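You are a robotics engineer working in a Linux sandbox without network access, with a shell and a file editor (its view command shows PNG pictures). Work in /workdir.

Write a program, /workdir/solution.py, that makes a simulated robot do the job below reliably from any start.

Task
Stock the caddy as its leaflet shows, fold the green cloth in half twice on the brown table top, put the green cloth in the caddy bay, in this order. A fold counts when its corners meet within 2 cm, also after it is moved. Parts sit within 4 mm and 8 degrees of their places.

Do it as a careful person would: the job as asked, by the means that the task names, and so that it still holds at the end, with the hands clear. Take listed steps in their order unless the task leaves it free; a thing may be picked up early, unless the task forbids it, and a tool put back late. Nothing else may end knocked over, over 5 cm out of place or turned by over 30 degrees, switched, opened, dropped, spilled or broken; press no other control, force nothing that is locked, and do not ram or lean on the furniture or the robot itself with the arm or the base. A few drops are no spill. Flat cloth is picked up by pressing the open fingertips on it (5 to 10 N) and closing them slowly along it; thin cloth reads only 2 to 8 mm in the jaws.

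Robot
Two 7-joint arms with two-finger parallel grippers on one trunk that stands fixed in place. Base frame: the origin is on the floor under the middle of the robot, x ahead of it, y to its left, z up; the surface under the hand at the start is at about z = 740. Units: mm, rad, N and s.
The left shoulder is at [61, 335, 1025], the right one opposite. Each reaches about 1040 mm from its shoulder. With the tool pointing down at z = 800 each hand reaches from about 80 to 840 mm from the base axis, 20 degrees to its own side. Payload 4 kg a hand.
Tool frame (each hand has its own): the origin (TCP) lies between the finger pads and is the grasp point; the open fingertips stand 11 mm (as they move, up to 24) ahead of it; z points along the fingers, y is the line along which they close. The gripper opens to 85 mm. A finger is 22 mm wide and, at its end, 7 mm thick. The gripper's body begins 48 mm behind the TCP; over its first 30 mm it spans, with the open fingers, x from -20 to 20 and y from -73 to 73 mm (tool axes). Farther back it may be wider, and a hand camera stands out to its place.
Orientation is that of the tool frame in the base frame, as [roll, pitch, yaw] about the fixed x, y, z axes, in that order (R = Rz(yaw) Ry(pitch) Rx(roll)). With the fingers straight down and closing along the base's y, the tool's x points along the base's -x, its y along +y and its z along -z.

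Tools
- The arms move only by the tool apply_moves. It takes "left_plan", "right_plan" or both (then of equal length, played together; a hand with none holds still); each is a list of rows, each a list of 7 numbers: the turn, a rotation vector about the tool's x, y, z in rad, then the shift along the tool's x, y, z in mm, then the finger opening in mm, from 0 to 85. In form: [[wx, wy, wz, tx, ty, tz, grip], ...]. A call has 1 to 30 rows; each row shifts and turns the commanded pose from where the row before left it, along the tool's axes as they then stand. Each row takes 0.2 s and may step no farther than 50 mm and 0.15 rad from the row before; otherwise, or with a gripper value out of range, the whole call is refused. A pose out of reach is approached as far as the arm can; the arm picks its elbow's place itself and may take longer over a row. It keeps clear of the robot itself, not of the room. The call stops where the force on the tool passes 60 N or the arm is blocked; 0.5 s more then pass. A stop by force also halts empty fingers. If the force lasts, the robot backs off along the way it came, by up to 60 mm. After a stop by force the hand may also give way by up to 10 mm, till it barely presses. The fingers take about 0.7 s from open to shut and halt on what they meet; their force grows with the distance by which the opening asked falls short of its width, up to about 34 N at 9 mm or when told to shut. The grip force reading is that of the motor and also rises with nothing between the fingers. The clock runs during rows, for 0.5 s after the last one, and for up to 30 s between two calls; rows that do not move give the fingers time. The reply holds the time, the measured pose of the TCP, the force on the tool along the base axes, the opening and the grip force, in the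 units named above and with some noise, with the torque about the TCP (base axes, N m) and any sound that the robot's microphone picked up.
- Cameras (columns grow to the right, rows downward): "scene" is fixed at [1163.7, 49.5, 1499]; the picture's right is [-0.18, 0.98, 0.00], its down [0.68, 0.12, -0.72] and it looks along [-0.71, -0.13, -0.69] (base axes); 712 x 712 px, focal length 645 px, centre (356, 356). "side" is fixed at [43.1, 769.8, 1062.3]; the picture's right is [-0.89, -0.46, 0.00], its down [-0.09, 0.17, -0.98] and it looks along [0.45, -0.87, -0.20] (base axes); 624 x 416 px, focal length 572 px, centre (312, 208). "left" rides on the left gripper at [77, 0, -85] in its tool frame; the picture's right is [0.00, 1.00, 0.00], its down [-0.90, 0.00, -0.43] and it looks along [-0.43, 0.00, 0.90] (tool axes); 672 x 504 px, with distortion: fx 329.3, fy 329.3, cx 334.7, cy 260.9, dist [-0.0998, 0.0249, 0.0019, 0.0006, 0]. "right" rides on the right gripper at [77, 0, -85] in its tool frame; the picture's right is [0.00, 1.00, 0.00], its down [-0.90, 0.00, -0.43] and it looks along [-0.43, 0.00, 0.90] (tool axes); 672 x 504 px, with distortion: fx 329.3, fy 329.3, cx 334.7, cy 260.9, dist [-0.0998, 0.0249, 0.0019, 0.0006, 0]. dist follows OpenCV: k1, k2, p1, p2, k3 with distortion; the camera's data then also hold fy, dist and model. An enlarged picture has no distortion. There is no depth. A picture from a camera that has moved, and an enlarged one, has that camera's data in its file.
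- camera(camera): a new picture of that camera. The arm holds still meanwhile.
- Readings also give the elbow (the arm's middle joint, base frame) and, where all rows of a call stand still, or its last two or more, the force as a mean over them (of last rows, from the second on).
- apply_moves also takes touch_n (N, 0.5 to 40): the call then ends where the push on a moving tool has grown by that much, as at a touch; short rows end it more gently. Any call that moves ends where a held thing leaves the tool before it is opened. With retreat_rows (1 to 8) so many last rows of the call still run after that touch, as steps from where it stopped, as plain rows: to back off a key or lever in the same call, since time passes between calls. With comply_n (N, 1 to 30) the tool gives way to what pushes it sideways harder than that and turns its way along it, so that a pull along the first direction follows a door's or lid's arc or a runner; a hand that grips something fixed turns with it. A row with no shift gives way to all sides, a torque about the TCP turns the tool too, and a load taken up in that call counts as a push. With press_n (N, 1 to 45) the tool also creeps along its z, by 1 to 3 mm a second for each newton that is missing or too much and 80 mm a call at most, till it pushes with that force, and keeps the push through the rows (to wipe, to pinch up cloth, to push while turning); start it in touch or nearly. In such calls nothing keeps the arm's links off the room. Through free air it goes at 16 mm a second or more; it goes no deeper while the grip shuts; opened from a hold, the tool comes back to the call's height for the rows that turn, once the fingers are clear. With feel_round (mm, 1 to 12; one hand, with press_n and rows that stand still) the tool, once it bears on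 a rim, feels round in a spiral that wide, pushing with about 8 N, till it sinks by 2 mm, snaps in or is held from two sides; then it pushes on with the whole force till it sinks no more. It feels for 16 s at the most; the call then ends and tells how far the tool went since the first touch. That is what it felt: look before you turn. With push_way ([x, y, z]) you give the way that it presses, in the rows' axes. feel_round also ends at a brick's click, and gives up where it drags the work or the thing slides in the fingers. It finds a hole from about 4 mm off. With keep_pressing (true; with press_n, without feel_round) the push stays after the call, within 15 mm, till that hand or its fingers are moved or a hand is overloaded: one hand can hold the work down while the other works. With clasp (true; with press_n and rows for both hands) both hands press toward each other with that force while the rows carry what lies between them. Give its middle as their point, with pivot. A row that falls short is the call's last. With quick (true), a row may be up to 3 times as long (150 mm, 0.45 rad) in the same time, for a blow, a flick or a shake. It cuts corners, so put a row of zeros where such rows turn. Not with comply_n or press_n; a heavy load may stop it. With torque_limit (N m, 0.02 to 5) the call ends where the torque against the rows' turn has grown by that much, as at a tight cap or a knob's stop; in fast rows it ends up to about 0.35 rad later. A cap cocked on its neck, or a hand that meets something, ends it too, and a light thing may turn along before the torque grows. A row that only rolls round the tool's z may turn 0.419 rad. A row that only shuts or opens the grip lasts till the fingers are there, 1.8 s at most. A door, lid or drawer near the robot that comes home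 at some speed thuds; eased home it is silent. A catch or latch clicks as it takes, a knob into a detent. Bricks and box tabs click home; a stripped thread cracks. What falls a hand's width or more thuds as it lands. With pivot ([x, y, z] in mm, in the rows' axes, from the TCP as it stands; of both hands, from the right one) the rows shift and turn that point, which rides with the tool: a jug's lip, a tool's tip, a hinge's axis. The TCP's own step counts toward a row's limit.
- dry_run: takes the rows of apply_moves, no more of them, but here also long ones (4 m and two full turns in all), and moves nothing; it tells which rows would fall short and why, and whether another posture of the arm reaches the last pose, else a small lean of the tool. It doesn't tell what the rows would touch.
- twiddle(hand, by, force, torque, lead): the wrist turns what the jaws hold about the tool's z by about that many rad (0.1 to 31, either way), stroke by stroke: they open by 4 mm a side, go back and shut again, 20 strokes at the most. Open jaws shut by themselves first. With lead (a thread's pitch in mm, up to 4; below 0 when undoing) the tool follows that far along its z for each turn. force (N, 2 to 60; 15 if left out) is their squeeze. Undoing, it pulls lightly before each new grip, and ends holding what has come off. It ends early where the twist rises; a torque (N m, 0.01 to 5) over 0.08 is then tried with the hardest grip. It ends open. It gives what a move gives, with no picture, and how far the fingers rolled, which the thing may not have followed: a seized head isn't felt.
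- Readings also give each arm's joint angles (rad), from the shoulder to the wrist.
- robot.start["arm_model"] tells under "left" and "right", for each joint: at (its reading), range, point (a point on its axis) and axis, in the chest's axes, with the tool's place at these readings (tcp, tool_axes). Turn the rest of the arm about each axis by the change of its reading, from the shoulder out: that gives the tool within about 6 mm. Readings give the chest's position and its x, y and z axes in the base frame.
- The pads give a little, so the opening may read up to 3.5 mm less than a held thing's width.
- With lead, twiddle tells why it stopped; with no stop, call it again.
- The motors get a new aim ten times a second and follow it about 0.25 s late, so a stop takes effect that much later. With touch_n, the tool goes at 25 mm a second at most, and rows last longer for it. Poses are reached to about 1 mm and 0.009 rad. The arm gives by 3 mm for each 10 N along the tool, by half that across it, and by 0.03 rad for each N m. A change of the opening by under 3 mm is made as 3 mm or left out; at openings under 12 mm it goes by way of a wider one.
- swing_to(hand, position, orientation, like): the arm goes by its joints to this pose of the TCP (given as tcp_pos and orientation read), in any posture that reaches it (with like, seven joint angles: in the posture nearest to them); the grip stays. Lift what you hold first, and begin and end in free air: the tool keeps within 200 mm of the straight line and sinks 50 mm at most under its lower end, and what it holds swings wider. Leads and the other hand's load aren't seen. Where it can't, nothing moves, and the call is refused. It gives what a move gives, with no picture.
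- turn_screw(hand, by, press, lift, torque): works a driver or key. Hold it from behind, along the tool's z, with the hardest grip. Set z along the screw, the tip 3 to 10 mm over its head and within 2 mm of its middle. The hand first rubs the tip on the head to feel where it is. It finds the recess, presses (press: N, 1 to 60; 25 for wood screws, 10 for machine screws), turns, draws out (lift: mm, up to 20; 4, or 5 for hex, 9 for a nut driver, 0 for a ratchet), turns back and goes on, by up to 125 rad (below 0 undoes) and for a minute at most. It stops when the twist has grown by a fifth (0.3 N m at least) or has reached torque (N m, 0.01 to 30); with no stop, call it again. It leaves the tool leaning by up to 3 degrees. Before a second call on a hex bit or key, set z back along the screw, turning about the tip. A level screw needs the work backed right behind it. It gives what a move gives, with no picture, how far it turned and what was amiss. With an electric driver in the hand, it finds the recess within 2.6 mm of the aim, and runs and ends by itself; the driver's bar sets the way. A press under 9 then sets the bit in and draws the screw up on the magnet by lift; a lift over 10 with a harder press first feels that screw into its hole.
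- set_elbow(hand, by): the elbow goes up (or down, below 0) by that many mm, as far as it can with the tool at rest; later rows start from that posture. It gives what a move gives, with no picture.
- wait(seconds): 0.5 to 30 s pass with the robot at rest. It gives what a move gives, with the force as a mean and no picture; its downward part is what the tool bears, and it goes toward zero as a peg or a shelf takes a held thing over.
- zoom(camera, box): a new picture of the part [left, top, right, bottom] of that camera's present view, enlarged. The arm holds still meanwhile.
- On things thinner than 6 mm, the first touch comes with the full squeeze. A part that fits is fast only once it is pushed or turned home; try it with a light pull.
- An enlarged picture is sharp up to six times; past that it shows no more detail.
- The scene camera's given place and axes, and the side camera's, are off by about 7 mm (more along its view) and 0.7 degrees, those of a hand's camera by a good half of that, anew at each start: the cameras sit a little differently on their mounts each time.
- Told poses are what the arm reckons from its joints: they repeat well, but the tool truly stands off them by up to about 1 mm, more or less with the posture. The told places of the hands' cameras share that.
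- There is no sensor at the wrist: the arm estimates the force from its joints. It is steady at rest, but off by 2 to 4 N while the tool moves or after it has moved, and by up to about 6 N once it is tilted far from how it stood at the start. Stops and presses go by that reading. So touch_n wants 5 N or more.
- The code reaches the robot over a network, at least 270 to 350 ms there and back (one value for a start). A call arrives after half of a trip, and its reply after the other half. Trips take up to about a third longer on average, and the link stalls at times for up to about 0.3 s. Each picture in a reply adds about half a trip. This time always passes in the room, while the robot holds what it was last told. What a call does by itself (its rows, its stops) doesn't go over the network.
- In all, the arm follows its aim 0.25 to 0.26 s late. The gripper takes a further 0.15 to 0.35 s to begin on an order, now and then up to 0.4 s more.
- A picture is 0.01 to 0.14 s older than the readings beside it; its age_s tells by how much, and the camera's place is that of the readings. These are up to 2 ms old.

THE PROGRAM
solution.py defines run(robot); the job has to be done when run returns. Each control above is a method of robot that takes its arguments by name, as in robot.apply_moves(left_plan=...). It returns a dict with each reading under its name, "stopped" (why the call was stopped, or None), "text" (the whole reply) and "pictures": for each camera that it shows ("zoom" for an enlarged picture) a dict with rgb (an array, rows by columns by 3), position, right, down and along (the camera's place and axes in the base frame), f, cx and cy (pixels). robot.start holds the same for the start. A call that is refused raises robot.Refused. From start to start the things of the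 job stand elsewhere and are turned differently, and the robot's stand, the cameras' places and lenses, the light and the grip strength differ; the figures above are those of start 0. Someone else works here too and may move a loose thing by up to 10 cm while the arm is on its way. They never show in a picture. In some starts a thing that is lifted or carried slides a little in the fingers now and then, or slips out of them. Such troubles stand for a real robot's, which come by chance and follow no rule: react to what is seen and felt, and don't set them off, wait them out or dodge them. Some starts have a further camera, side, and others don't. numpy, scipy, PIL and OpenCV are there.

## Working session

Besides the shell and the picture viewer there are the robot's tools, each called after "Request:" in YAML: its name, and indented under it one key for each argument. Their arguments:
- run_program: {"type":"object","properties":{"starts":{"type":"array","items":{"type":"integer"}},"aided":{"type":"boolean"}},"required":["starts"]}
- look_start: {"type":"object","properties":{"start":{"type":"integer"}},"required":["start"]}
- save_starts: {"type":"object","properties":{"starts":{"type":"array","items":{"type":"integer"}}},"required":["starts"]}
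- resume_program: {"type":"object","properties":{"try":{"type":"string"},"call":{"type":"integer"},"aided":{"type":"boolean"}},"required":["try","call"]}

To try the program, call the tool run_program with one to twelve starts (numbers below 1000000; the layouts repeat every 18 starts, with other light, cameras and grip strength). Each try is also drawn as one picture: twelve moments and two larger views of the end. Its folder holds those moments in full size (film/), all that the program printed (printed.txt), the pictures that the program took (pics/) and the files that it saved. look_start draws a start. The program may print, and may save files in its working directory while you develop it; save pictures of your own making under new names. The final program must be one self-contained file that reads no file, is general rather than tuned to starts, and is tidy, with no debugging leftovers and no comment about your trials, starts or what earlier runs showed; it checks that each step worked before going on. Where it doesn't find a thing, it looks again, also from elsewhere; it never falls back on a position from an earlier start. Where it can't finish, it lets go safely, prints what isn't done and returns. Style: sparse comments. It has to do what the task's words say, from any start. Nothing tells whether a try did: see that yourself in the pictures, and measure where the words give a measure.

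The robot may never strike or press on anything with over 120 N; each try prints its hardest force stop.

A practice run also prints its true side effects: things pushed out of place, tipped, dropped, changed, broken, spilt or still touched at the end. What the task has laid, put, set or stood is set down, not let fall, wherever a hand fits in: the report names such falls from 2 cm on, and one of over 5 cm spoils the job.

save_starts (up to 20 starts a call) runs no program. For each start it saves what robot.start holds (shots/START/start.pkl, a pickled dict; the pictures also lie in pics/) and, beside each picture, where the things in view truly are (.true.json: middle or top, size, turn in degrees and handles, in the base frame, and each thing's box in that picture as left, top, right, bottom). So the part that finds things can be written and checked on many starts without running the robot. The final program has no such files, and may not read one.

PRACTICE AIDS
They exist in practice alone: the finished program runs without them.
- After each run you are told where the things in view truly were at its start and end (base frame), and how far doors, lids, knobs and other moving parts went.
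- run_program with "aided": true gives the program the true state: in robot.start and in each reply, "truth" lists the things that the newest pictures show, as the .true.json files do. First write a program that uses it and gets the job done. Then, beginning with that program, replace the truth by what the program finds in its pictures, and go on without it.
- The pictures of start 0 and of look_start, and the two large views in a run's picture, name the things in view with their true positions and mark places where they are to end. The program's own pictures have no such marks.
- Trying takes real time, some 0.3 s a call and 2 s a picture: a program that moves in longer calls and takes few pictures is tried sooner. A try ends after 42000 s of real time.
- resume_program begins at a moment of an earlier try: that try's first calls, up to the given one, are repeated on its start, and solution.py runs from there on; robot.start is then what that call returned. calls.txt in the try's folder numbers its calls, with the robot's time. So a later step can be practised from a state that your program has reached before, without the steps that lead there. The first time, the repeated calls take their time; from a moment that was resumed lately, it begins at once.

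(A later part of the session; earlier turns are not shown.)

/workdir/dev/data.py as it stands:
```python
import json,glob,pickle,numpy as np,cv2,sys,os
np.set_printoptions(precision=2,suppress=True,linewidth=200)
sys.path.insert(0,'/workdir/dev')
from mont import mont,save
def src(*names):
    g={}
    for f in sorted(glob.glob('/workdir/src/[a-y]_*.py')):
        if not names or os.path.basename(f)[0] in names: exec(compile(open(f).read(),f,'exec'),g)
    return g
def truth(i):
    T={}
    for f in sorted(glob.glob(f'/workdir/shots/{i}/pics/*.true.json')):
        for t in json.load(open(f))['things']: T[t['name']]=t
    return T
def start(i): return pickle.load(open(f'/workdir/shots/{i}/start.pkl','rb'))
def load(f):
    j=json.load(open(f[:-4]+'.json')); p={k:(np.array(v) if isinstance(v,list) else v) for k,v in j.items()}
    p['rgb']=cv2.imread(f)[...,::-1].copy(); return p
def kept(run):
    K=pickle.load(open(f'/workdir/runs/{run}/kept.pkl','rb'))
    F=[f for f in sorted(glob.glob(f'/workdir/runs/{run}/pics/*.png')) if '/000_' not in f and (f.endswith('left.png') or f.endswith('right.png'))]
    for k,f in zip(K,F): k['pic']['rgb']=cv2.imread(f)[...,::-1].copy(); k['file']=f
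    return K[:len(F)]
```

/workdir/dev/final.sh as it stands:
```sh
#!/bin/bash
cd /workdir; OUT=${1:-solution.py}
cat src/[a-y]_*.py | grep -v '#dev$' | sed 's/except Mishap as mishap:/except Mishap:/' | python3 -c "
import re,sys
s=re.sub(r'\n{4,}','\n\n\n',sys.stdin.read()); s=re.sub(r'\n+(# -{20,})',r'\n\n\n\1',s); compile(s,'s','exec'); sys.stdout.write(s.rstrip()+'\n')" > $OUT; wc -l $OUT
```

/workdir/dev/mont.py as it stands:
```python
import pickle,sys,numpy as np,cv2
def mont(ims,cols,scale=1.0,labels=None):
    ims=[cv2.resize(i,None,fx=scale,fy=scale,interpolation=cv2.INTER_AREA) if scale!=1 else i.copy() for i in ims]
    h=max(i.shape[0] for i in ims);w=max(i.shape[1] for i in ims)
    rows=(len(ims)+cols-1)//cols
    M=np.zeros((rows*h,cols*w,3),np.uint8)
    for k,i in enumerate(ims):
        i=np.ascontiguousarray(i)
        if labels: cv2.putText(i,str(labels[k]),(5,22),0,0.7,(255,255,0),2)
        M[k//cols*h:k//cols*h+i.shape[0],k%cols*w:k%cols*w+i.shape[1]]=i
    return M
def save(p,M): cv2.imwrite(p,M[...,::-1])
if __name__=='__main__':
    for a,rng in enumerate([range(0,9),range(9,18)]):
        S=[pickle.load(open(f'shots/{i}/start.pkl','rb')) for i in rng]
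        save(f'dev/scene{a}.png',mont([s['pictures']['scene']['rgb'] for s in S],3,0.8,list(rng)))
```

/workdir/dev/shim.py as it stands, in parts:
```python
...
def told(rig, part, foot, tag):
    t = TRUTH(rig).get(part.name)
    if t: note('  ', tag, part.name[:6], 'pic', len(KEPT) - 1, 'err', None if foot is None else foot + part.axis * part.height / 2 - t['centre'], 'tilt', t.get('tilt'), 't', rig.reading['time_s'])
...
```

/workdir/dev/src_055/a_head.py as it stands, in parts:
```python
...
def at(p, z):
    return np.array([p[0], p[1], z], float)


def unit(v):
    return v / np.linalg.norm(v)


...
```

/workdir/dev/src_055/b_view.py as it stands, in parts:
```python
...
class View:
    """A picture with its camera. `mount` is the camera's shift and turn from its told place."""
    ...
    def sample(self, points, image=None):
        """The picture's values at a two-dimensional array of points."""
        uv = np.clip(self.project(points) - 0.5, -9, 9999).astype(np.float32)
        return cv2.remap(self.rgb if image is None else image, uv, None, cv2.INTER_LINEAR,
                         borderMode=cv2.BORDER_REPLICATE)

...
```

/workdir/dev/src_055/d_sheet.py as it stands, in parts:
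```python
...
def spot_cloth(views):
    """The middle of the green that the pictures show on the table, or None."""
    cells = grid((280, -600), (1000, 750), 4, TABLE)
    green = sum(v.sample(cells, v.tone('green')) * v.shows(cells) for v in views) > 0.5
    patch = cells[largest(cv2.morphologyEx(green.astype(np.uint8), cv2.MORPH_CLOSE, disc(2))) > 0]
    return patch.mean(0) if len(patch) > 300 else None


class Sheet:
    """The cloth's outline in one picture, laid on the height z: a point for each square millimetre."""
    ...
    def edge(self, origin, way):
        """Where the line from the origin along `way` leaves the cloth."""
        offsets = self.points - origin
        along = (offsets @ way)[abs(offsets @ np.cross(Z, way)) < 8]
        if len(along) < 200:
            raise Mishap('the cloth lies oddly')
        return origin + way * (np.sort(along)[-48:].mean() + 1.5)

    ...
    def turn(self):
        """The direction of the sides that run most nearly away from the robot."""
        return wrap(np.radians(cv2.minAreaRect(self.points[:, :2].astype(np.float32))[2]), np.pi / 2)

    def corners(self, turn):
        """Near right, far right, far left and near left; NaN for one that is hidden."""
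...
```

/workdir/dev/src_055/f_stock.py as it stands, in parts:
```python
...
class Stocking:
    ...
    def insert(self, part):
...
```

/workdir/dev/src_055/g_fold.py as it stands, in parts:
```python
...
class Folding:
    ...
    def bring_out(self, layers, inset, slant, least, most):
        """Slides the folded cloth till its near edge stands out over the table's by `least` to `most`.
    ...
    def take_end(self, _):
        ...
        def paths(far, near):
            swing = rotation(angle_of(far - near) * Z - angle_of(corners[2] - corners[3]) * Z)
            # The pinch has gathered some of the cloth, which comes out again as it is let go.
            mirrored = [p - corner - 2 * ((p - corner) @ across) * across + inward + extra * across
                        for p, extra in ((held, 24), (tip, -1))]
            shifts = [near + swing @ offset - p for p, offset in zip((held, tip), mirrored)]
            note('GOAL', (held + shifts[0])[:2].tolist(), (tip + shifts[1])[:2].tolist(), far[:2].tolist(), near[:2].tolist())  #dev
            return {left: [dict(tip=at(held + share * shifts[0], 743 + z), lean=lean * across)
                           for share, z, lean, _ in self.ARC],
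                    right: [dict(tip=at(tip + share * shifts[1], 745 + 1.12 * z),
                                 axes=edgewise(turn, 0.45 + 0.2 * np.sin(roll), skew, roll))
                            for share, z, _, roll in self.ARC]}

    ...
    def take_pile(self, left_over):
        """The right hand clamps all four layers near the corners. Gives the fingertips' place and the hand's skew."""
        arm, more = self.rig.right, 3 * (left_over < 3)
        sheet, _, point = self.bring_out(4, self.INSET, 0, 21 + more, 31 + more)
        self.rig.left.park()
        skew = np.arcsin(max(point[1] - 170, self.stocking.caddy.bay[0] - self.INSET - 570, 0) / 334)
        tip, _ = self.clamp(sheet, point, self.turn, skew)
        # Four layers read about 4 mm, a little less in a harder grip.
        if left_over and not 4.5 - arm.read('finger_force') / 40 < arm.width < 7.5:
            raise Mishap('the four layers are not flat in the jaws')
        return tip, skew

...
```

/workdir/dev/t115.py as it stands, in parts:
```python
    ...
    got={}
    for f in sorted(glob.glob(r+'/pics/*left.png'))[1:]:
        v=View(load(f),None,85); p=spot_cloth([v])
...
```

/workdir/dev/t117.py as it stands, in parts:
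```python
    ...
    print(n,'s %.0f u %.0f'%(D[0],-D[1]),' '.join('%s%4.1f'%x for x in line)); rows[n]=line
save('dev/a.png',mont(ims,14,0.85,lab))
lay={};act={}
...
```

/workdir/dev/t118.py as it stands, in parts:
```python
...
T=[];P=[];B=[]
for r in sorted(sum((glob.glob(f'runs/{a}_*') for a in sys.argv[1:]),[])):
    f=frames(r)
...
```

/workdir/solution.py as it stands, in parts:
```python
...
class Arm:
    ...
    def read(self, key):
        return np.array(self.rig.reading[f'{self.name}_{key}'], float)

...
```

```bash
cd /workdir && cat > dev/t119.py <<'E'
import sys; sys.path.insert(0,'dev')
from data import *
g=src(); g['note']=lambda *a:None; globals().update(g)
ims=[];lab=[]
for r in sorted(sum((glob.glob(f'runs/{a}_*') for a in sys.argv[1:]),[])):
    found=[]
    for f in sorted(glob.glob(r+'/pics/*left.png'))[4:]:
        v=View(load(f),None,85); p=spot_cloth([v])
        if p is None or v.told[2]<1030: continue
        try: s=Sheet(v,p,744)
        except Exception: continue
        if 24000<s.area<36000: found.append((v,s))
    if not found: continue
    for v,s in (found[0],found[-1]):
        c=s.corners(s.turn())[2]; a=unit(s.edge(s.centre+70*Y,X)-s.edge(s.centre-40*Y,X)); i=np.cross(a,Z)
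        p,q=np.meshgrid(np.arange(15,-65,-0.35),np.arange(15,-65,-0.35),indexing='ij')
        im=v.sample(at(c,744)+p[...,None]*i+q[...,None]*a).astype(np.uint8).copy()
        cv2.circle(im,(43,43),57,(255,255,0),1)
        ims.append(im); lab.append(r[-3:])
save('dev/a.png',mont(ims,8,1,lab))
E
python3 dev/t119.py 055 056
```

```text
(no output)
```

View /workdir/dev/a.png

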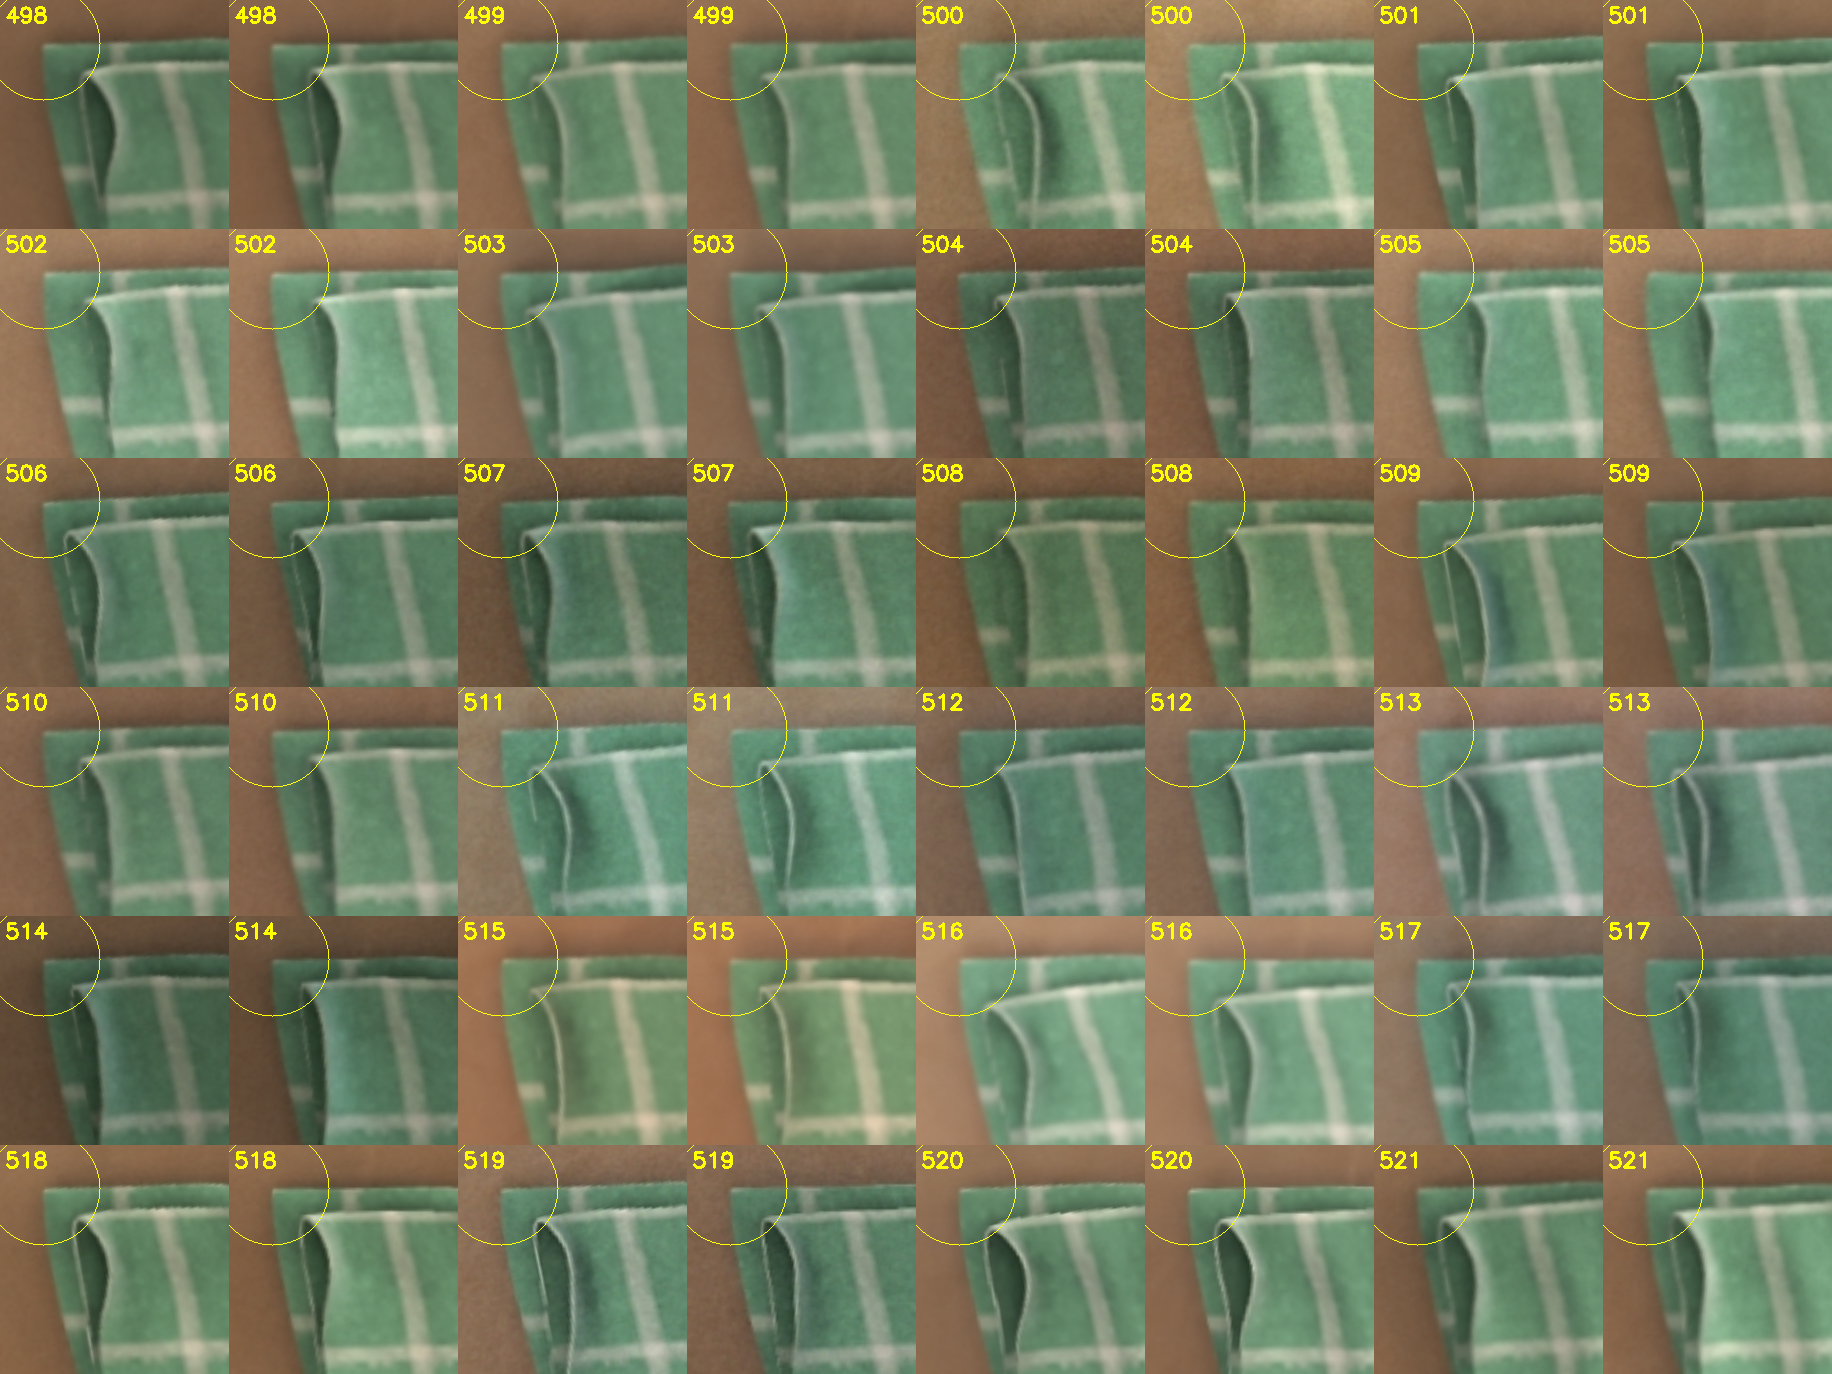

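```bash
cd /workdir && python3 - <<'E'
p='src/g_fold.py'; s=open(p).read()
def rep(a,b):
    global s
    assert s.count(a)==1,a; s=s.replace(a,b)
rep("""            mirrored = [p - corner - 2 * ((p - corner) @ across) * across + inward + extra * across
                        for p, extra in ((held, 24), (tip, -1))]
""","""            mirrored = [p - corner - 2 * ((p - corner) @ across) * across + extra
                        for p, extra in ((held, 24.5 * across), (tip, -0.5 * across - 2.5 * inward))]
""")
rep("self.bring_out(4, self.INSET, 0, 21 + more, 31 + more)","self.bring_out(4, self.INSET, 0, 22.5 + more, 32.5 + more)")
open(p,'w').write(s)
E
dev/final.sh dev/final_058.py && cp -r src dev/src_058 && cp dev/final_058.py solution.py && diff dev/final_055.py solution.py
```

```text
1565 dev/final_058.py
1462,1463c1462,1463
<             mirrored = [p - corner - 2 * ((p - corner) @ across) * across + inward + extra * across
<                         for p, extra in ((held, 24), (tip, -1))]
---
>             mirrored = [p - corner - 2 * ((p - corner) @ across) * across + extra
>                         for p, extra in ((held, 24.5 * across), (tip, -0.5 * across - 2.5 * inward))]
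1498c1498
<         sheet, _, point = self.bring_out(4, self.INSET, 0, 21 + more, 31 + more)
---
>         sheet, _, point = self.bring_out(4, self.INSET, 0, 22.5 + more, 32.5 + more)
```

Request:
run_program:
  starts: [534,535,536,537,538,539,540,541,542,543,544,545]

```text
start 534: the program ran to its end; ended at 305 s after 132 calls; force stops 0; side effects: none; picture: runs/058_start534/film.png
truly, at the start (base frame, mm): blue caddy middle [587.0, -319.0, 773.0], turned -94.0 degrees; filler tub middle [425.0, -130.0, 761.0], turned 13.0 degrees; roller sleeve middle [685.0, -116.0, 778.0], turned 152.0 degrees; stain bottle middle [605.0, -159.0, 773.0], turned -123.0 degrees; green cloth middle [539.0, 150.0, 741.0], its own corners [[426.0, -71.0, 741.0], [722.0, 0.0, 741.0], [646.0, 356.0, 741.0], [349.0, 286.0, 741.0]], 100% lying open; brown table top top [680.0, 225.0, 740.0], turned -90.0 degrees; caddy bay top [622.0, -321.0, 746.0], turned -94.0 degrees; white mailer right inner wall middle [490.0, 387.0, 741.0], turned to 0.0 degrees (shut 90.0, open 0.0); white mailer right wall top middle [490.0, 419.0, 741.0], turned to 0.0 degrees (shut 90.0, open 0.0); white mailer right outer wall middle [490.0, 452.0, 741.0], turned to -0.0 degrees (shut 90.0, open 0.0); white mailer right back ear middle [574.0, 460.0, 741.0], turned to 0.0 degrees (shut 90.0, open 0.0); white mailer right front ear middle [405.0, 460.0, 741.0], turned to -0.0 degrees (shut 90.0, open 0.0); white mailer right lid wing middle [661.0, 472.0, 741.0], turned to 0.0 degrees (shut 90.0, open 0.0)
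truly, at the end (base frame, mm): blue caddy middle [587.0, -319.0, 773.0], turned -94.0 degrees; filler tub middle [463.0, -251.0, 767.0], turned -64.0 degrees; roller sleeve middle [459.0, -316.0, 800.0], turned 132.0 degrees; stain bottle middle [456.0, -371.0, 779.0], turned -52.0 degrees; green cloth middle [631.0, -326.0, 755.0], its own corners [[720.0, -246.0, 748.0], [710.0, -253.0, 752.0], [712.0, -253.0, 747.0], [707.0, -253.0, 748.0]], 25% lying open; brown table top top [680.0, 225.0, 740.0], turned -90.0 degrees; caddy bay top [622.0, -321.0, 746.0], turned -94.0 degrees; white mailer right front ear middle [405.0, 460.0, 741.0], turned to -0.0 degrees (shut 90.0, open 0.0); white mailer front wall middle [404.0, 570.0, 741.0], turned to 0.0 degrees (shut 90.0, open 0.0); white mailer right outer wall middle [490.0, 452.0, 741.0], turned to -0.0 degrees (shut 90.0, open 0.0); white mailer right wall top middle [490.0, 419.0, 741.0], turned to 0.0 degrees (shut 90.0, open 0.0); white mailer middle [490.0, 570.0, 741.0], turned -90.0 degrees; white mailer right inner wall middle [490.0, 387.0, 741.0], turned to 0.0 degrees (shut 90.0, open 0.0); white mailer right back ear middle [574.0, 460.0, 741.0], turned to 0.0 degrees (shut 90.0, open 0.0); white mailer left front ear middle [405.0, 680.0, 741.0], turned to -0.0 degrees (shut 90.0, open 0.0); white mailer back wall middle [576.0, 570.0, 741.0], turned to -0.0 degrees (shut 90.0, open 0.0)
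truly, parts that move: white mailer right inner wall turns from 90 (shut) to 0 (open) degrees: 0 at the start, 0 to 0 on the way, 0 at the end; white mailer right wall top turns from 90 (shut) to 0 (open) degrees: 0 at the start, 0 to 0 on the way, 0 at the end; white mailer right outer wall turns from 90 (shut) to 0 (open) degrees: -0 at the start, -0 to -0 on the way, -0 at the end; white mailer right back ear turns from 90 (shut) to 0 (open) degrees: 0 at the start, 0 to 0 on the way, 0 at the end; white mailer right front ear turns from 90 (shut) to 0 (open) degrees: -0 at the start, -0 to -0 on the way, -0 at the end; white mailer right lid wing turns from 90 (shut) to 0 (open) degrees: 0 at the start, 0 to 0 on the way, 0 at the end; white mailer front wall turns from 90 (shut) to 0 (open) degrees: 0 at the start, 0 to 0 on the way, 0 at the end; white mailer back wall turns from 90 (shut) to 0 (open) degrees: -0 at the start, -0 to -0 on the way, -0 at the end

start 535: the program ran to its end; ended at 312 s after 135 calls; force stops 0; side effects: none; picture: runs/058_start535/film.png
truly, at the start (base frame, mm): blue caddy middle [600.0, -366.0, 773.0], turned -93.0 degrees; filler tub middle [566.0, -213.0, 761.0], turned -97.0 degrees; roller sleeve middle [642.0, -174.0, 778.0], turned 138.0 degrees; stain bottle middle [476.0, -198.0, 773.0], turned 135.0 degrees; green cloth middle [586.0, 109.0, 741.0], its own corners [[454.0, -101.0, 741.0], [756.0, -57.0, 741.0], [711.0, 305.0, 741.0], [409.0, 261.0, 741.0]], 100% lying open; brown table top top [730.0, 175.0, 740.0], turned -90.0 degrees; caddy bay top [635.0, -368.0, 746.0], turned -93.0 degrees; white mailer right inner wall middle [540.0, 337.0, 741.0], turned to 0.0 degrees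 (shut 90.0, open 0.0); white mailer right wall top middle [540.0, 369.0, 741.0], turned to 0.0 degrees (shut 90.0, open 0.0); white mailer right front ear middle [455.0, 410.0, 741.0], turned to -0.0 degrees (shut 90.0, open 0.0); white mailer right outer wall middle [540.0, 402.0, 741.0], turned to -0.0 degrees (shut 90.0, open 0.0)
truly, at the end (base frame, mm): blue caddy middle [600.0, -366.0, 773.0], turned -93.0 degrees; filler tub middle [477.0, -300.0, 767.0], turned 140.0 degrees; roller sleeve middle [472.0, -366.0, 800.0], turned 110.0 degrees; stain bottle middle [470.0, -422.0, 779.0], turned -153.0 degrees; green cloth middle [645.0, -372.0, 751.0], its own corners [[738.0, -295.0, 749.0], [728.0, -300.0, 752.0], [735.0, -303.0, 747.0], [730.0, -302.0, 749.0]], 27% lying open; brown table top top [730.0, 175.0, 740.0], turned -90.0 degrees; caddy bay top [635.0, -368.0, 746.0], turned -93.0 degrees; white mailer front wall middle [454.0, 520.0, 741.0], turned to 0.0 degrees (shut 90.0, open 0.0); white mailer right front ear middle [455.0, 410.0, 741.0], turned to -0.0 degrees (shut 90.0, open 0.0); white mailer middle [540.0, 520.0, 741.0], turned -90.0 degrees; white mailer right outer wall middle [540.0, 402.0, 741.0], turned to -0.0 degrees (shut 90.0, open 0.0); white mailer right wall top middle [540.0, 369.0, 741.0], turned to 0.0 degrees (shut 90.0, open 0.0); white mailer right inner wall middle [540.0, 337.0, 741.0], turned to 0.0 degrees (shut 90.0, open 0.0); white mailer left outer wall middle [540.0, 638.0, 741.0], turned to -0.0 degrees (shut 90.0, open 0.0); white mailer back wall middle [626.0, 520.0, 741.0], turned to -0.0 degrees (shut 90.0, open 0.0); white mailer right back ear middle [625.0, 410.0, 741.0], turned to 0.0 degrees (shut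 90.0, open 0.0)
truly, parts that move: white mailer right inner wall turns from 90 (shut) to 0 (open) degrees: 0 at the start, 0 to 0 on the way, 0 at the end; white mailer right wall top turns from 90 (shut) to 0 (open) degrees: 0 at the start, 0 to 0 on the way, 0 at the end; white mailer right front ear turns from 90 (shut) to 0 (open) degrees: -0 at the start, -0 to -0 on the way, -0 at the end; white mailer right outer wall turns from 90 (shut) to 0 (open) degrees: -0 at the start, -0 to -0 on the way, -0 at the end; white mailer front wall turns from 90 (shut) to 0 (open) degrees: 0 at the start, 0 to 0 on the way, 0 at the end; white mailer left front ear turns from 90 (shut) to 0 (open) degrees: -0 at the start, -0 to -0 on the way, -0 at the end; white mailer left outer wall turns from 90 (shut) to 0 (open) degrees: -0 at the start, -0 to -0 on the way, -0 at the end; white mailer left wall top turns from 90 (shut) to 0 (open) degrees: 0 at the start, 0 to 0 on the way, 0 at the end

start 536: the program ran to its end; ended at 293 s after 132 calls; force stops 0; side effects: none; picture: runs/058_start536/film.png
truly, at the start (base frame, mm): blue caddy middle [668.0, -265.0, 773.0], turned -90.0 degrees; filler tub middle [498.0, -110.0, 761.0], turned -163.0 degrees; roller sleeve middle [829.0, -106.0, 778.0], turned -6.0 degrees; stain bottle middle [622.0, -122.0, 773.0], turned 12.0 degrees; green cloth middle [609.0, 202.0, 741.0], its own corners [[465.0, 0.0, 741.0], [769.0, 27.0, 741.0], [745.0, 391.0, 741.0], [441.0, 364.0, 741.0]], 100% lying open; brown table top top [780.0, 275.0, 740.0], turned -90.0 degrees; caddy bay top [703.0, -266.0, 746.0], turned -90.0 degrees; white mailer right inner wall middle [590.0, 437.0, 741.0],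 turned to 0.0 degrees (shut 90.0, open 0.0); white mailer right wall top middle [590.0, 469.0, 741.0], turned to 0.0 degrees (shut 90.0, open 0.0)
truly, at the end (base frame, mm): blue caddy middle [668.0, -266.0, 773.0], turned -90.0 degrees; filler tub middle [540.0, -206.0, 767.0], turned 114.0 degrees; roller sleeve middle [539.0, -272.0, 800.0], turned -25.0 degrees; stain bottle middle [539.0, -328.0, 779.0], turned 27.0 degrees; green cloth middle [715.0, -270.0, 751.0], its own corners [[804.0, -192.0, 749.0], [793.0, -194.0, 752.0], [800.0, -194.0, 747.0], [794.0, -193.0, 748.0]], 28% lying open; brown table top top [780.0, 275.0, 740.0], turned -90.0 degrees; caddy bay top [703.0, -266.0, 746.0], turned -90.0 degrees; white mailer right front ear middle [505.0, 510.0, 741.0], turned to -0.0 degrees (shut 90.0, open 0.0); white mailer front wall middle [504.0, 620.0, 741.0], turned to 0.0 degrees (shut 90.0, open 0.0); white mailer right wall top middle [590.0, 469.0, 741.0], turned to 0.0 degrees (shut 90.0, open 0.0); white mailer right outer wall middle [590.0, 502.0, 741.0], turned to -0.0 degrees (shut 90.0, open 0.0); white mailer right inner wall middle [590.0, 437.0, 741.0], turned to 0.0 degrees (shut 90.0, open 0.0); white mailer middle [590.0, 620.0, 741.0], turned -90.0 degrees; white mailer left front ear middle [505.0, 730.0, 741.0], turned to -0.0 degrees (shut 90.0, open 0.0); white mailer right back ear middle [674.0, 510.0, 741.0], turned to 0.0 degrees (shut 90.0, open 0.0); white mailer back wall middle [676.0, 620.0, 741.0], turned to -0.0 degrees (shut 90.0, open 0.0)
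truly, parts that move: white mailer right inner wall turns from 90 (shut) to 0 (open) degrees: 0 at the start, 0 to 0 on the way, 0 at the end; white mailer right wall top turns from 90 (shut) to 0 (open) degrees: 0 at the start, 0 to 0 on the way, 0 at the end; white mailer right front ear turns from 90 (shut) to 0 (open) degrees: -0 at the start, -0 to -0 on the way, -0 at the end; white mailer front wall turns from 90 (shut) to 0 (open) degrees: 0 at the start, 0 to 0 on the way, 0 at the end; white mailer right outer wall turns from 90 (shut) to 0 (open) degrees: -0 at the start, -0 to -0 on the way, -0 at the end; white mailer left front ear turns from 90 (shut) to 0 (open) degrees: -0 at the start, -0 to -0 on the way, -0 at the end; white mailer right back ear turns from 90 (shut) to 0 (open) degrees: 0 at the start, 0 to 0 on the way, 0 at the end; white mailer back wall turns from 90 (shut) to 0 (open) degrees: -0 at the start, -0 to -0 on the way, -0 at the end

start 537: the program ran to its end; ended at 313 s after 133 calls; force stops 0; side effects: none; picture: runs/058_start537/film.png
truly, at the start (base frame, mm): blue caddy middle [571.0, -253.0, 773.0], turned 90.0 degrees; filler tub middle [468.0, -81.0, 761.0], turned -104.0 degrees; roller sleeve middle [541.0, -69.0, 778.0], turned 39.0 degrees; stain bottle middle [703.0, -9.0, 774.0], turned -43.0 degrees; green cloth middle [593.0, 180.0, 741.0], its own corners [[430.0, -8.0, 741.0], [734.0, -10.0, 741.0], [745.0, 354.0, 741.0], [442.0, 357.0, 741.0]], 100% lying open; brown table top top [680.0, 275.0, 740.0], turned -90.0 degrees; caddy bay top [536.0, -253.0, 746.0], turned 90.0 degrees
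truly, at the end (base frame, mm): blue caddy middle [568.0, -256.0, 773.0], turned 90.0 degrees; filler tub middle [696.0, -316.0, 767.0], turned 1.0 degrees; roller sleeve middle [696.0, -250.0, 800.0], turned 165.0 degrees; stain bottle middle [696.0, -195.0, 779.0], turned -157.0 degrees; green cloth middle [547.0, -263.0, 756.0], its own corners [[623.0, -173.0, 747.0], [617.0, -182.0, 752.0], [620.0, -184.0, 747.0], [614.0, -186.0, 749.0]], 25% lying open; brown table top top [680.0, 275.0, 740.0], turned -90.0 degrees; caddy bay top [533.0, -256.0, 746.0], turned 90.0 degrees; white mailer right front ear middle [405.0, 510.0, 741.0], turned to -0.0 degrees (shut 90.0, open 0.0); white mailer right wall top middle [490.0, 469.0, 741.0], turned to 0.0 degrees (shut 90.0, open 0.0); white mailer right outer wall middle [490.0, 502.0, 741.0], turned to -0.0 degrees (shut 90.0, open 0.0); white mailer right inner wall middle [490.0, 437.0, 741.0], turned to 0.0 degrees (shut 90.0, open 0.0); white mailer front wall middle [404.0, 620.0, 741.0], turned to 0.0 degrees (shut 90.0, open 0.0); white mailer middle [490.0, 620.0, 741.0], turned -90.0 degrees; white mailer right back ear middle [574.0, 510.0, 741.0], turned to 0.0 degrees (shut 90.0, open 0.0); white mailer back wall middle [576.0, 620.0, 741.0], turned to -0.0 degrees (shut 90.0, open 0.0); white mailer right lid wing middle [661.0, 522.0, 741.0], turned to 0.0 degrees (shut 90.0, open 0.0)
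truly, parts that move: white mailer right front ear turns from 90 (shut) to 0 (open) degrees: -0 at the start, -0 to -0 on the way, -0 at the end; white mailer right wall top turns from 90 (shut) to 0 (open) degrees: 0 at the start, 0 to 0 on the way, 0 at the end; white mailer right outer wall turns from 90 (shut) to 0 (open) degrees: -0 at the start, -0 to -0 on the way, -0 at the end; white mailer right inner wall turns from 90 (shut) to 0 (open) degrees: 0 at the start, 0 to 0 on the way, 0 at the end; white mailer front wall turns from 90 (shut) to 0 (open) degrees: 0 at the start, 0 to 0 on the way, 0 at the end; white mailer right back ear turns from 90 (shut) to 0 (open) degrees: 0 at the start, 0 to 0 on the way, 0 at the end; white mailer back wall turns from 90 (shut) to 0 (open) degrees: -0 at the start, -0 to -0 on the way, -0 at the end; white mailer right lid wing turns from 90 (shut) to 0 (open) degrees: 0 at the start, 0 to 0 on the way, 0 at the end

start 538: the program ran to its end; ended at 313 s after 139 calls; force stops 0; side effects: none; picture: runs/058_start538/film.png
truly, at the start (base frame, mm): blue caddy middle [568.0, -298.0, 773.0], turned -94.0 degrees; filler tub middle [510.0, -130.0, 761.0], turned 78.0 degrees; roller sleeve middle [750.0, -70.0, 778.0], turned -169.0 degrees; stain bottle middle [730.0, -134.0, 773.0], turned -177.0 degrees; green cloth middle [586.0, 166.0, 741.0], its own corners [[452.0, -43.0, 741.0], [754.0, -1.0, 741.0], [712.0, 361.0, 741.0], [411.0, 318.0, 741.0]], 100% lying open; brown table top top [730.0, 225.0, 740.0], turned -90.0 degrees; caddy bay top [603.0, -301.0, 746.0], turned -94.0 degrees
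truly, at the end (base frame, mm): blue caddy middle [568.0, -298.0, 773.0], turned -94.0 degrees; filler tub middle [445.0, -230.0, 767.0], turned -1.0 degrees; roller sleeve middle [440.0, -296.0, 800.0], turned 23.0 degrees; stain bottle middle [436.0, -352.0, 779.0], turned 104.0 degrees; green cloth middle [609.0, -304.0, 752.0], its own corners [[703.0, -228.0, 749.0], [695.0, -233.0, 752.0], [696.0, -235.0, 747.0], [691.0, -236.0, 749.0]], 27% lying open; brown table top top [730.0, 225.0, 740.0], turned -90.0 degrees; caddy bay top [603.0, -301.0, 746.0], turned -94.0 degrees; white mailer right front ear middle [455.0, 460.0, 741.0], turned to -0.0 degrees (shut 90.0, open 0.0); white mailer front wall middle [454.0, 570.0, 741.0], turned to 0.0 degrees (shut 90.0, open 0.0); white mailer right outer wall middle [540.0, 452.0, 741.0], turned to -0.0 degrees (shut 90.0, open 0.0); white mailer right wall top middle [540.0, 419.0, 741.0], turned to 0.0 degrees (shut 90.0, open 0.0); white mailer middle [540.0, 570.0, 741.0], turned -90.0 degrees; white mailer right inner wall middle [540.0, 387.0, 741.0], turned to 0.0 degrees (shut 90.0, open 0.0); white mailer left front ear middle [455.0, 680.0, 741.0], turned to -0.0 degrees (shut 90.0, open 0.0); white mailer right back ear middle [624.0, 460.0, 741.0], turned to 0.0 degrees (shut 90.0, open 0.0); white mailer back wall middle [626.0, 570.0, 741.0], turned to -0.0 degrees (shut 90.0, open 0.0)
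truly, parts that move: white mailer right front ear turns from 90 (shut) to 0 (open) degrees: -0 at the start, -0 to -0 on the way, -0 at the end; white mailer front wall turns from 90 (shut) to 0 (open) degrees: 0 at the start, 0 to 0 on the way, 0 at the end; white mailer right outer wall turns from 90 (shut) to 0 (open) degrees: -0 at the start, -0 to -0 on the way, -0 at the end; white mailer right wall top turns from 90 (shut) to 0 (open) degrees: 0 at the start, 0 to 0 on the way, 0 at the end; white mailer right inner wall turns from 90 (shut) to 0 (open) degrees: 0 at the start, 0 to 0 on the way, 0 at the end; white mailer left front ear turns from 90 (shut) to 0 (open) degrees: -0 at the start, -0 to -0 on the way, -0 at the end; white mailer right back ear turns from 90 (shut) to 0 (open) degrees: 0 at the start, 0 to 0 on the way, 0 at the end; white mailer back wall turns from 90 (shut) to 0 (open) degrees: -0 at the start, -0 to -0 on the way, -0 at the end

start 539: the program ran to its end; ended at 297 s after 132 calls; force stops 0; side effects: none; picture: runs/058_start539/film.png
truly, at the start (base frame, mm): blue caddy middle [545.0, -367.0, 773.0], turned -89.0 degrees; filler tub middle [631.0, -197.0, 761.0], turned 122.0 degrees; roller sleeve middle [479.0, -162.0, 778.0], turned -133.0 degrees; stain bottle middle [405.0, -229.0, 773.0], turned -40.0 degrees; green cloth middle [557.0, 68.0, 741.0], its own corners [[380.0, -107.0, 741.0], [684.0, -132.0, 741.0], [722.0, 231.0, 741.0], [418.0, 255.0, 741.0]], 100% lying open; brown table top top [680.0, 175.0, 740.0], turned -90.0 degrees; caddy bay top [580.0, -367.0, 746.0], turned -89.0 degrees; white mailer right inner wall middle [490.0, 337.0, 741.0], turned to 0.0 degrees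 (shut 90.0, open 0.0)
truly, at the end (base frame, mm): blue caddy middle [545.0, -367.0, 773.0], turned -89.0 degrees; filler tub middle [417.0, -309.0, 767.0], turned 58.0 degrees; roller sleeve middle [419.0, -375.0, 800.0], turned -167.0 degrees; stain bottle middle [418.0, -432.0, 779.0], turned -24.0 degrees; green cloth middle [594.0, -373.0, 755.0], its own corners [[673.0, -284.0, 748.0], [666.0, -291.0, 752.0], [666.0, -292.0, 747.0], [662.0, -293.0, 748.0]], 24% lying open; brown table top top [680.0, 175.0, 740.0], turned -90.0 degrees; caddy bay top [580.0, -367.0, 746.0], turned -89.0 degrees; white mailer front wall middle [404.0, 520.0, 741.0], turned to 0.0 degrees (shut 90.0, open 0.0); white mailer right front ear middle [405.0, 410.0, 741.0], turned to -0.0 degrees (shut 90.0, open 0.0); white mailer middle [490.0, 520.0, 741.0], turned -90.0 degrees; white mailer right outer wall middle [490.0, 402.0, 741.0], turned to -0.0 degrees (shut 90.0, open 0.0); white mailer left front ear middle [405.0, 630.0, 741.0], turned to -0.0 degrees (shut 90.0, open 0.0); white mailer right wall top middle [490.0, 369.0, 741.0], turned to 0.0 degrees (shut 90.0, open 0.0); white mailer right inner wall middle [490.0, 337.0, 741.0], turned to 0.0 degrees (shut 90.0, open 0.0); white mailer left outer wall middle [490.0, 638.0, 741.0], turned to -0.0 degrees (shut 90.0, open 0.0); white mailer back wall middle [576.0, 520.0, 741.0], turned to -0.0 degrees (shut 90.0, open 0.0)
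truly, parts that move: white mailer right inner wall turns from 90 (shut) to 0 (open) degrees: 0 at the start, 0 to 0 on the way, 0 at the end; white mailer front wall turns from 90 (shut) to 0 (open) degrees: 0 at the start, 0 to 0 on the way, 0 at the end; white mailer right front ear turns from 90 (shut) to 0 (open) degrees: -0 at the start, -0 to -0 on the way, -0 at the end; white mailer right outer wall turns from 90 (shut) to 0 (open) degrees: -0 at the start, -0 to -0 on the way, -0 at the end; white mailer left front ear turns from 90 (shut) to 0 (open) degrees: -0 at the start, -0 to -0 on the way, -0 at the end; white mailer right wall top turns from 90 (shut) to 0 (open) degrees: 0 at the start, 0 to 0 on the way, 0 at the end; white mailer left outer wall turns from 90 (shut) to 0 (open) degrees: -0 at the start, -0 to -0 on the way, -0 at the end; white mailer back wall turns from 90 (shut) to 0 (open) degrees: -0 at the start, -0 to -0 on the way, -0 at the end

start 540: the program ran to its end; ended at 297 s after 132 calls; force stops 0; side effects: none; picture: runs/058_start540/film.png
truly, at the start (base frame, mm): blue caddy middle [570.0, -308.0, 773.0], turned -90.0 degrees; filler tub middle [717.0, -27.0, 761.0], turned 116.0 degrees; roller sleeve middle [702.0, -115.0, 778.0], turned -26.0 degrees; stain bottle middle [401.0, -156.0, 773.0], turned 150.0 degrees; green cloth middle [548.0, 122.0, 741.0], its own corners [[386.0, -67.0, 741.0], [691.0, -67.0, 741.0], [699.0, 297.0, 741.0], [394.0, 298.0, 741.0]], 100% lying open; brown table top top [680.0, 225.0, 740.0], turned -90.0 degrees; caddy bay top [605.0, -308.0, 746.0], turned -90.0 degrees; white mailer right inner wall middle [490.0, 387.0, 741.0], turned to 0.0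 degrees (shut 90.0, open 0.0)
truly, at the end (base frame, mm): blue caddy middle [570.0, -309.0, 773.0], turned -90.0 degrees; filler tub middle [442.0, -250.0, 767.0], turned -11.0 degrees; roller sleeve middle [443.0, -316.0, 800.0], turned -102.0 degrees; stain bottle middle [444.0, -372.0, 779.0], turned -151.0 degrees; green cloth middle [616.0, -317.0, 755.0], its own corners [[697.0, -230.0, 747.0], [689.0, -237.0, 752.0], [692.0, -236.0, 747.0], [684.0, -237.0, 749.0]], 25% lying open; brown table top top [680.0, 225.0, 740.0], turned -90.0 degrees; caddy bay top [605.0, -308.0, 746.0], turned -90.0 degrees; white mailer right front ear middle [405.0, 460.0, 741.0], turned to -0.0 degrees (shut 90.0, open 0.0); white mailer front wall middle [404.0, 570.0, 741.0], turned to 0.0 degrees (shut 90.0, open 0.0); white mailer right outer wall middle [490.0, 452.0, 741.0], turned to -0.0 degrees (shut 90.0, open 0.0); white mailer right wall top middle [490.0, 419.0, 741.0], turned to 0.0 degrees (shut 90.0, open 0.0); white mailer middle [490.0, 570.0, 741.0], turned -90.0 degrees; white mailer right inner wall middle [490.0, 387.0, 741.0], turned to 0.0 degrees (shut 90.0, open 0.0); white mailer right back ear middle [575.0, 460.0, 741.0], turned to 0.0 degrees (shut 90.0, open 0.0); white mailer back wall middle [576.0, 570.0, 741.0], turned to -0.0 degrees (shut 90.0, open 0.0); white mailer right lid wing middle [661.0, 471.0, 741.0], turned to 0.0 degrees (shut 90.0, open 0.0)
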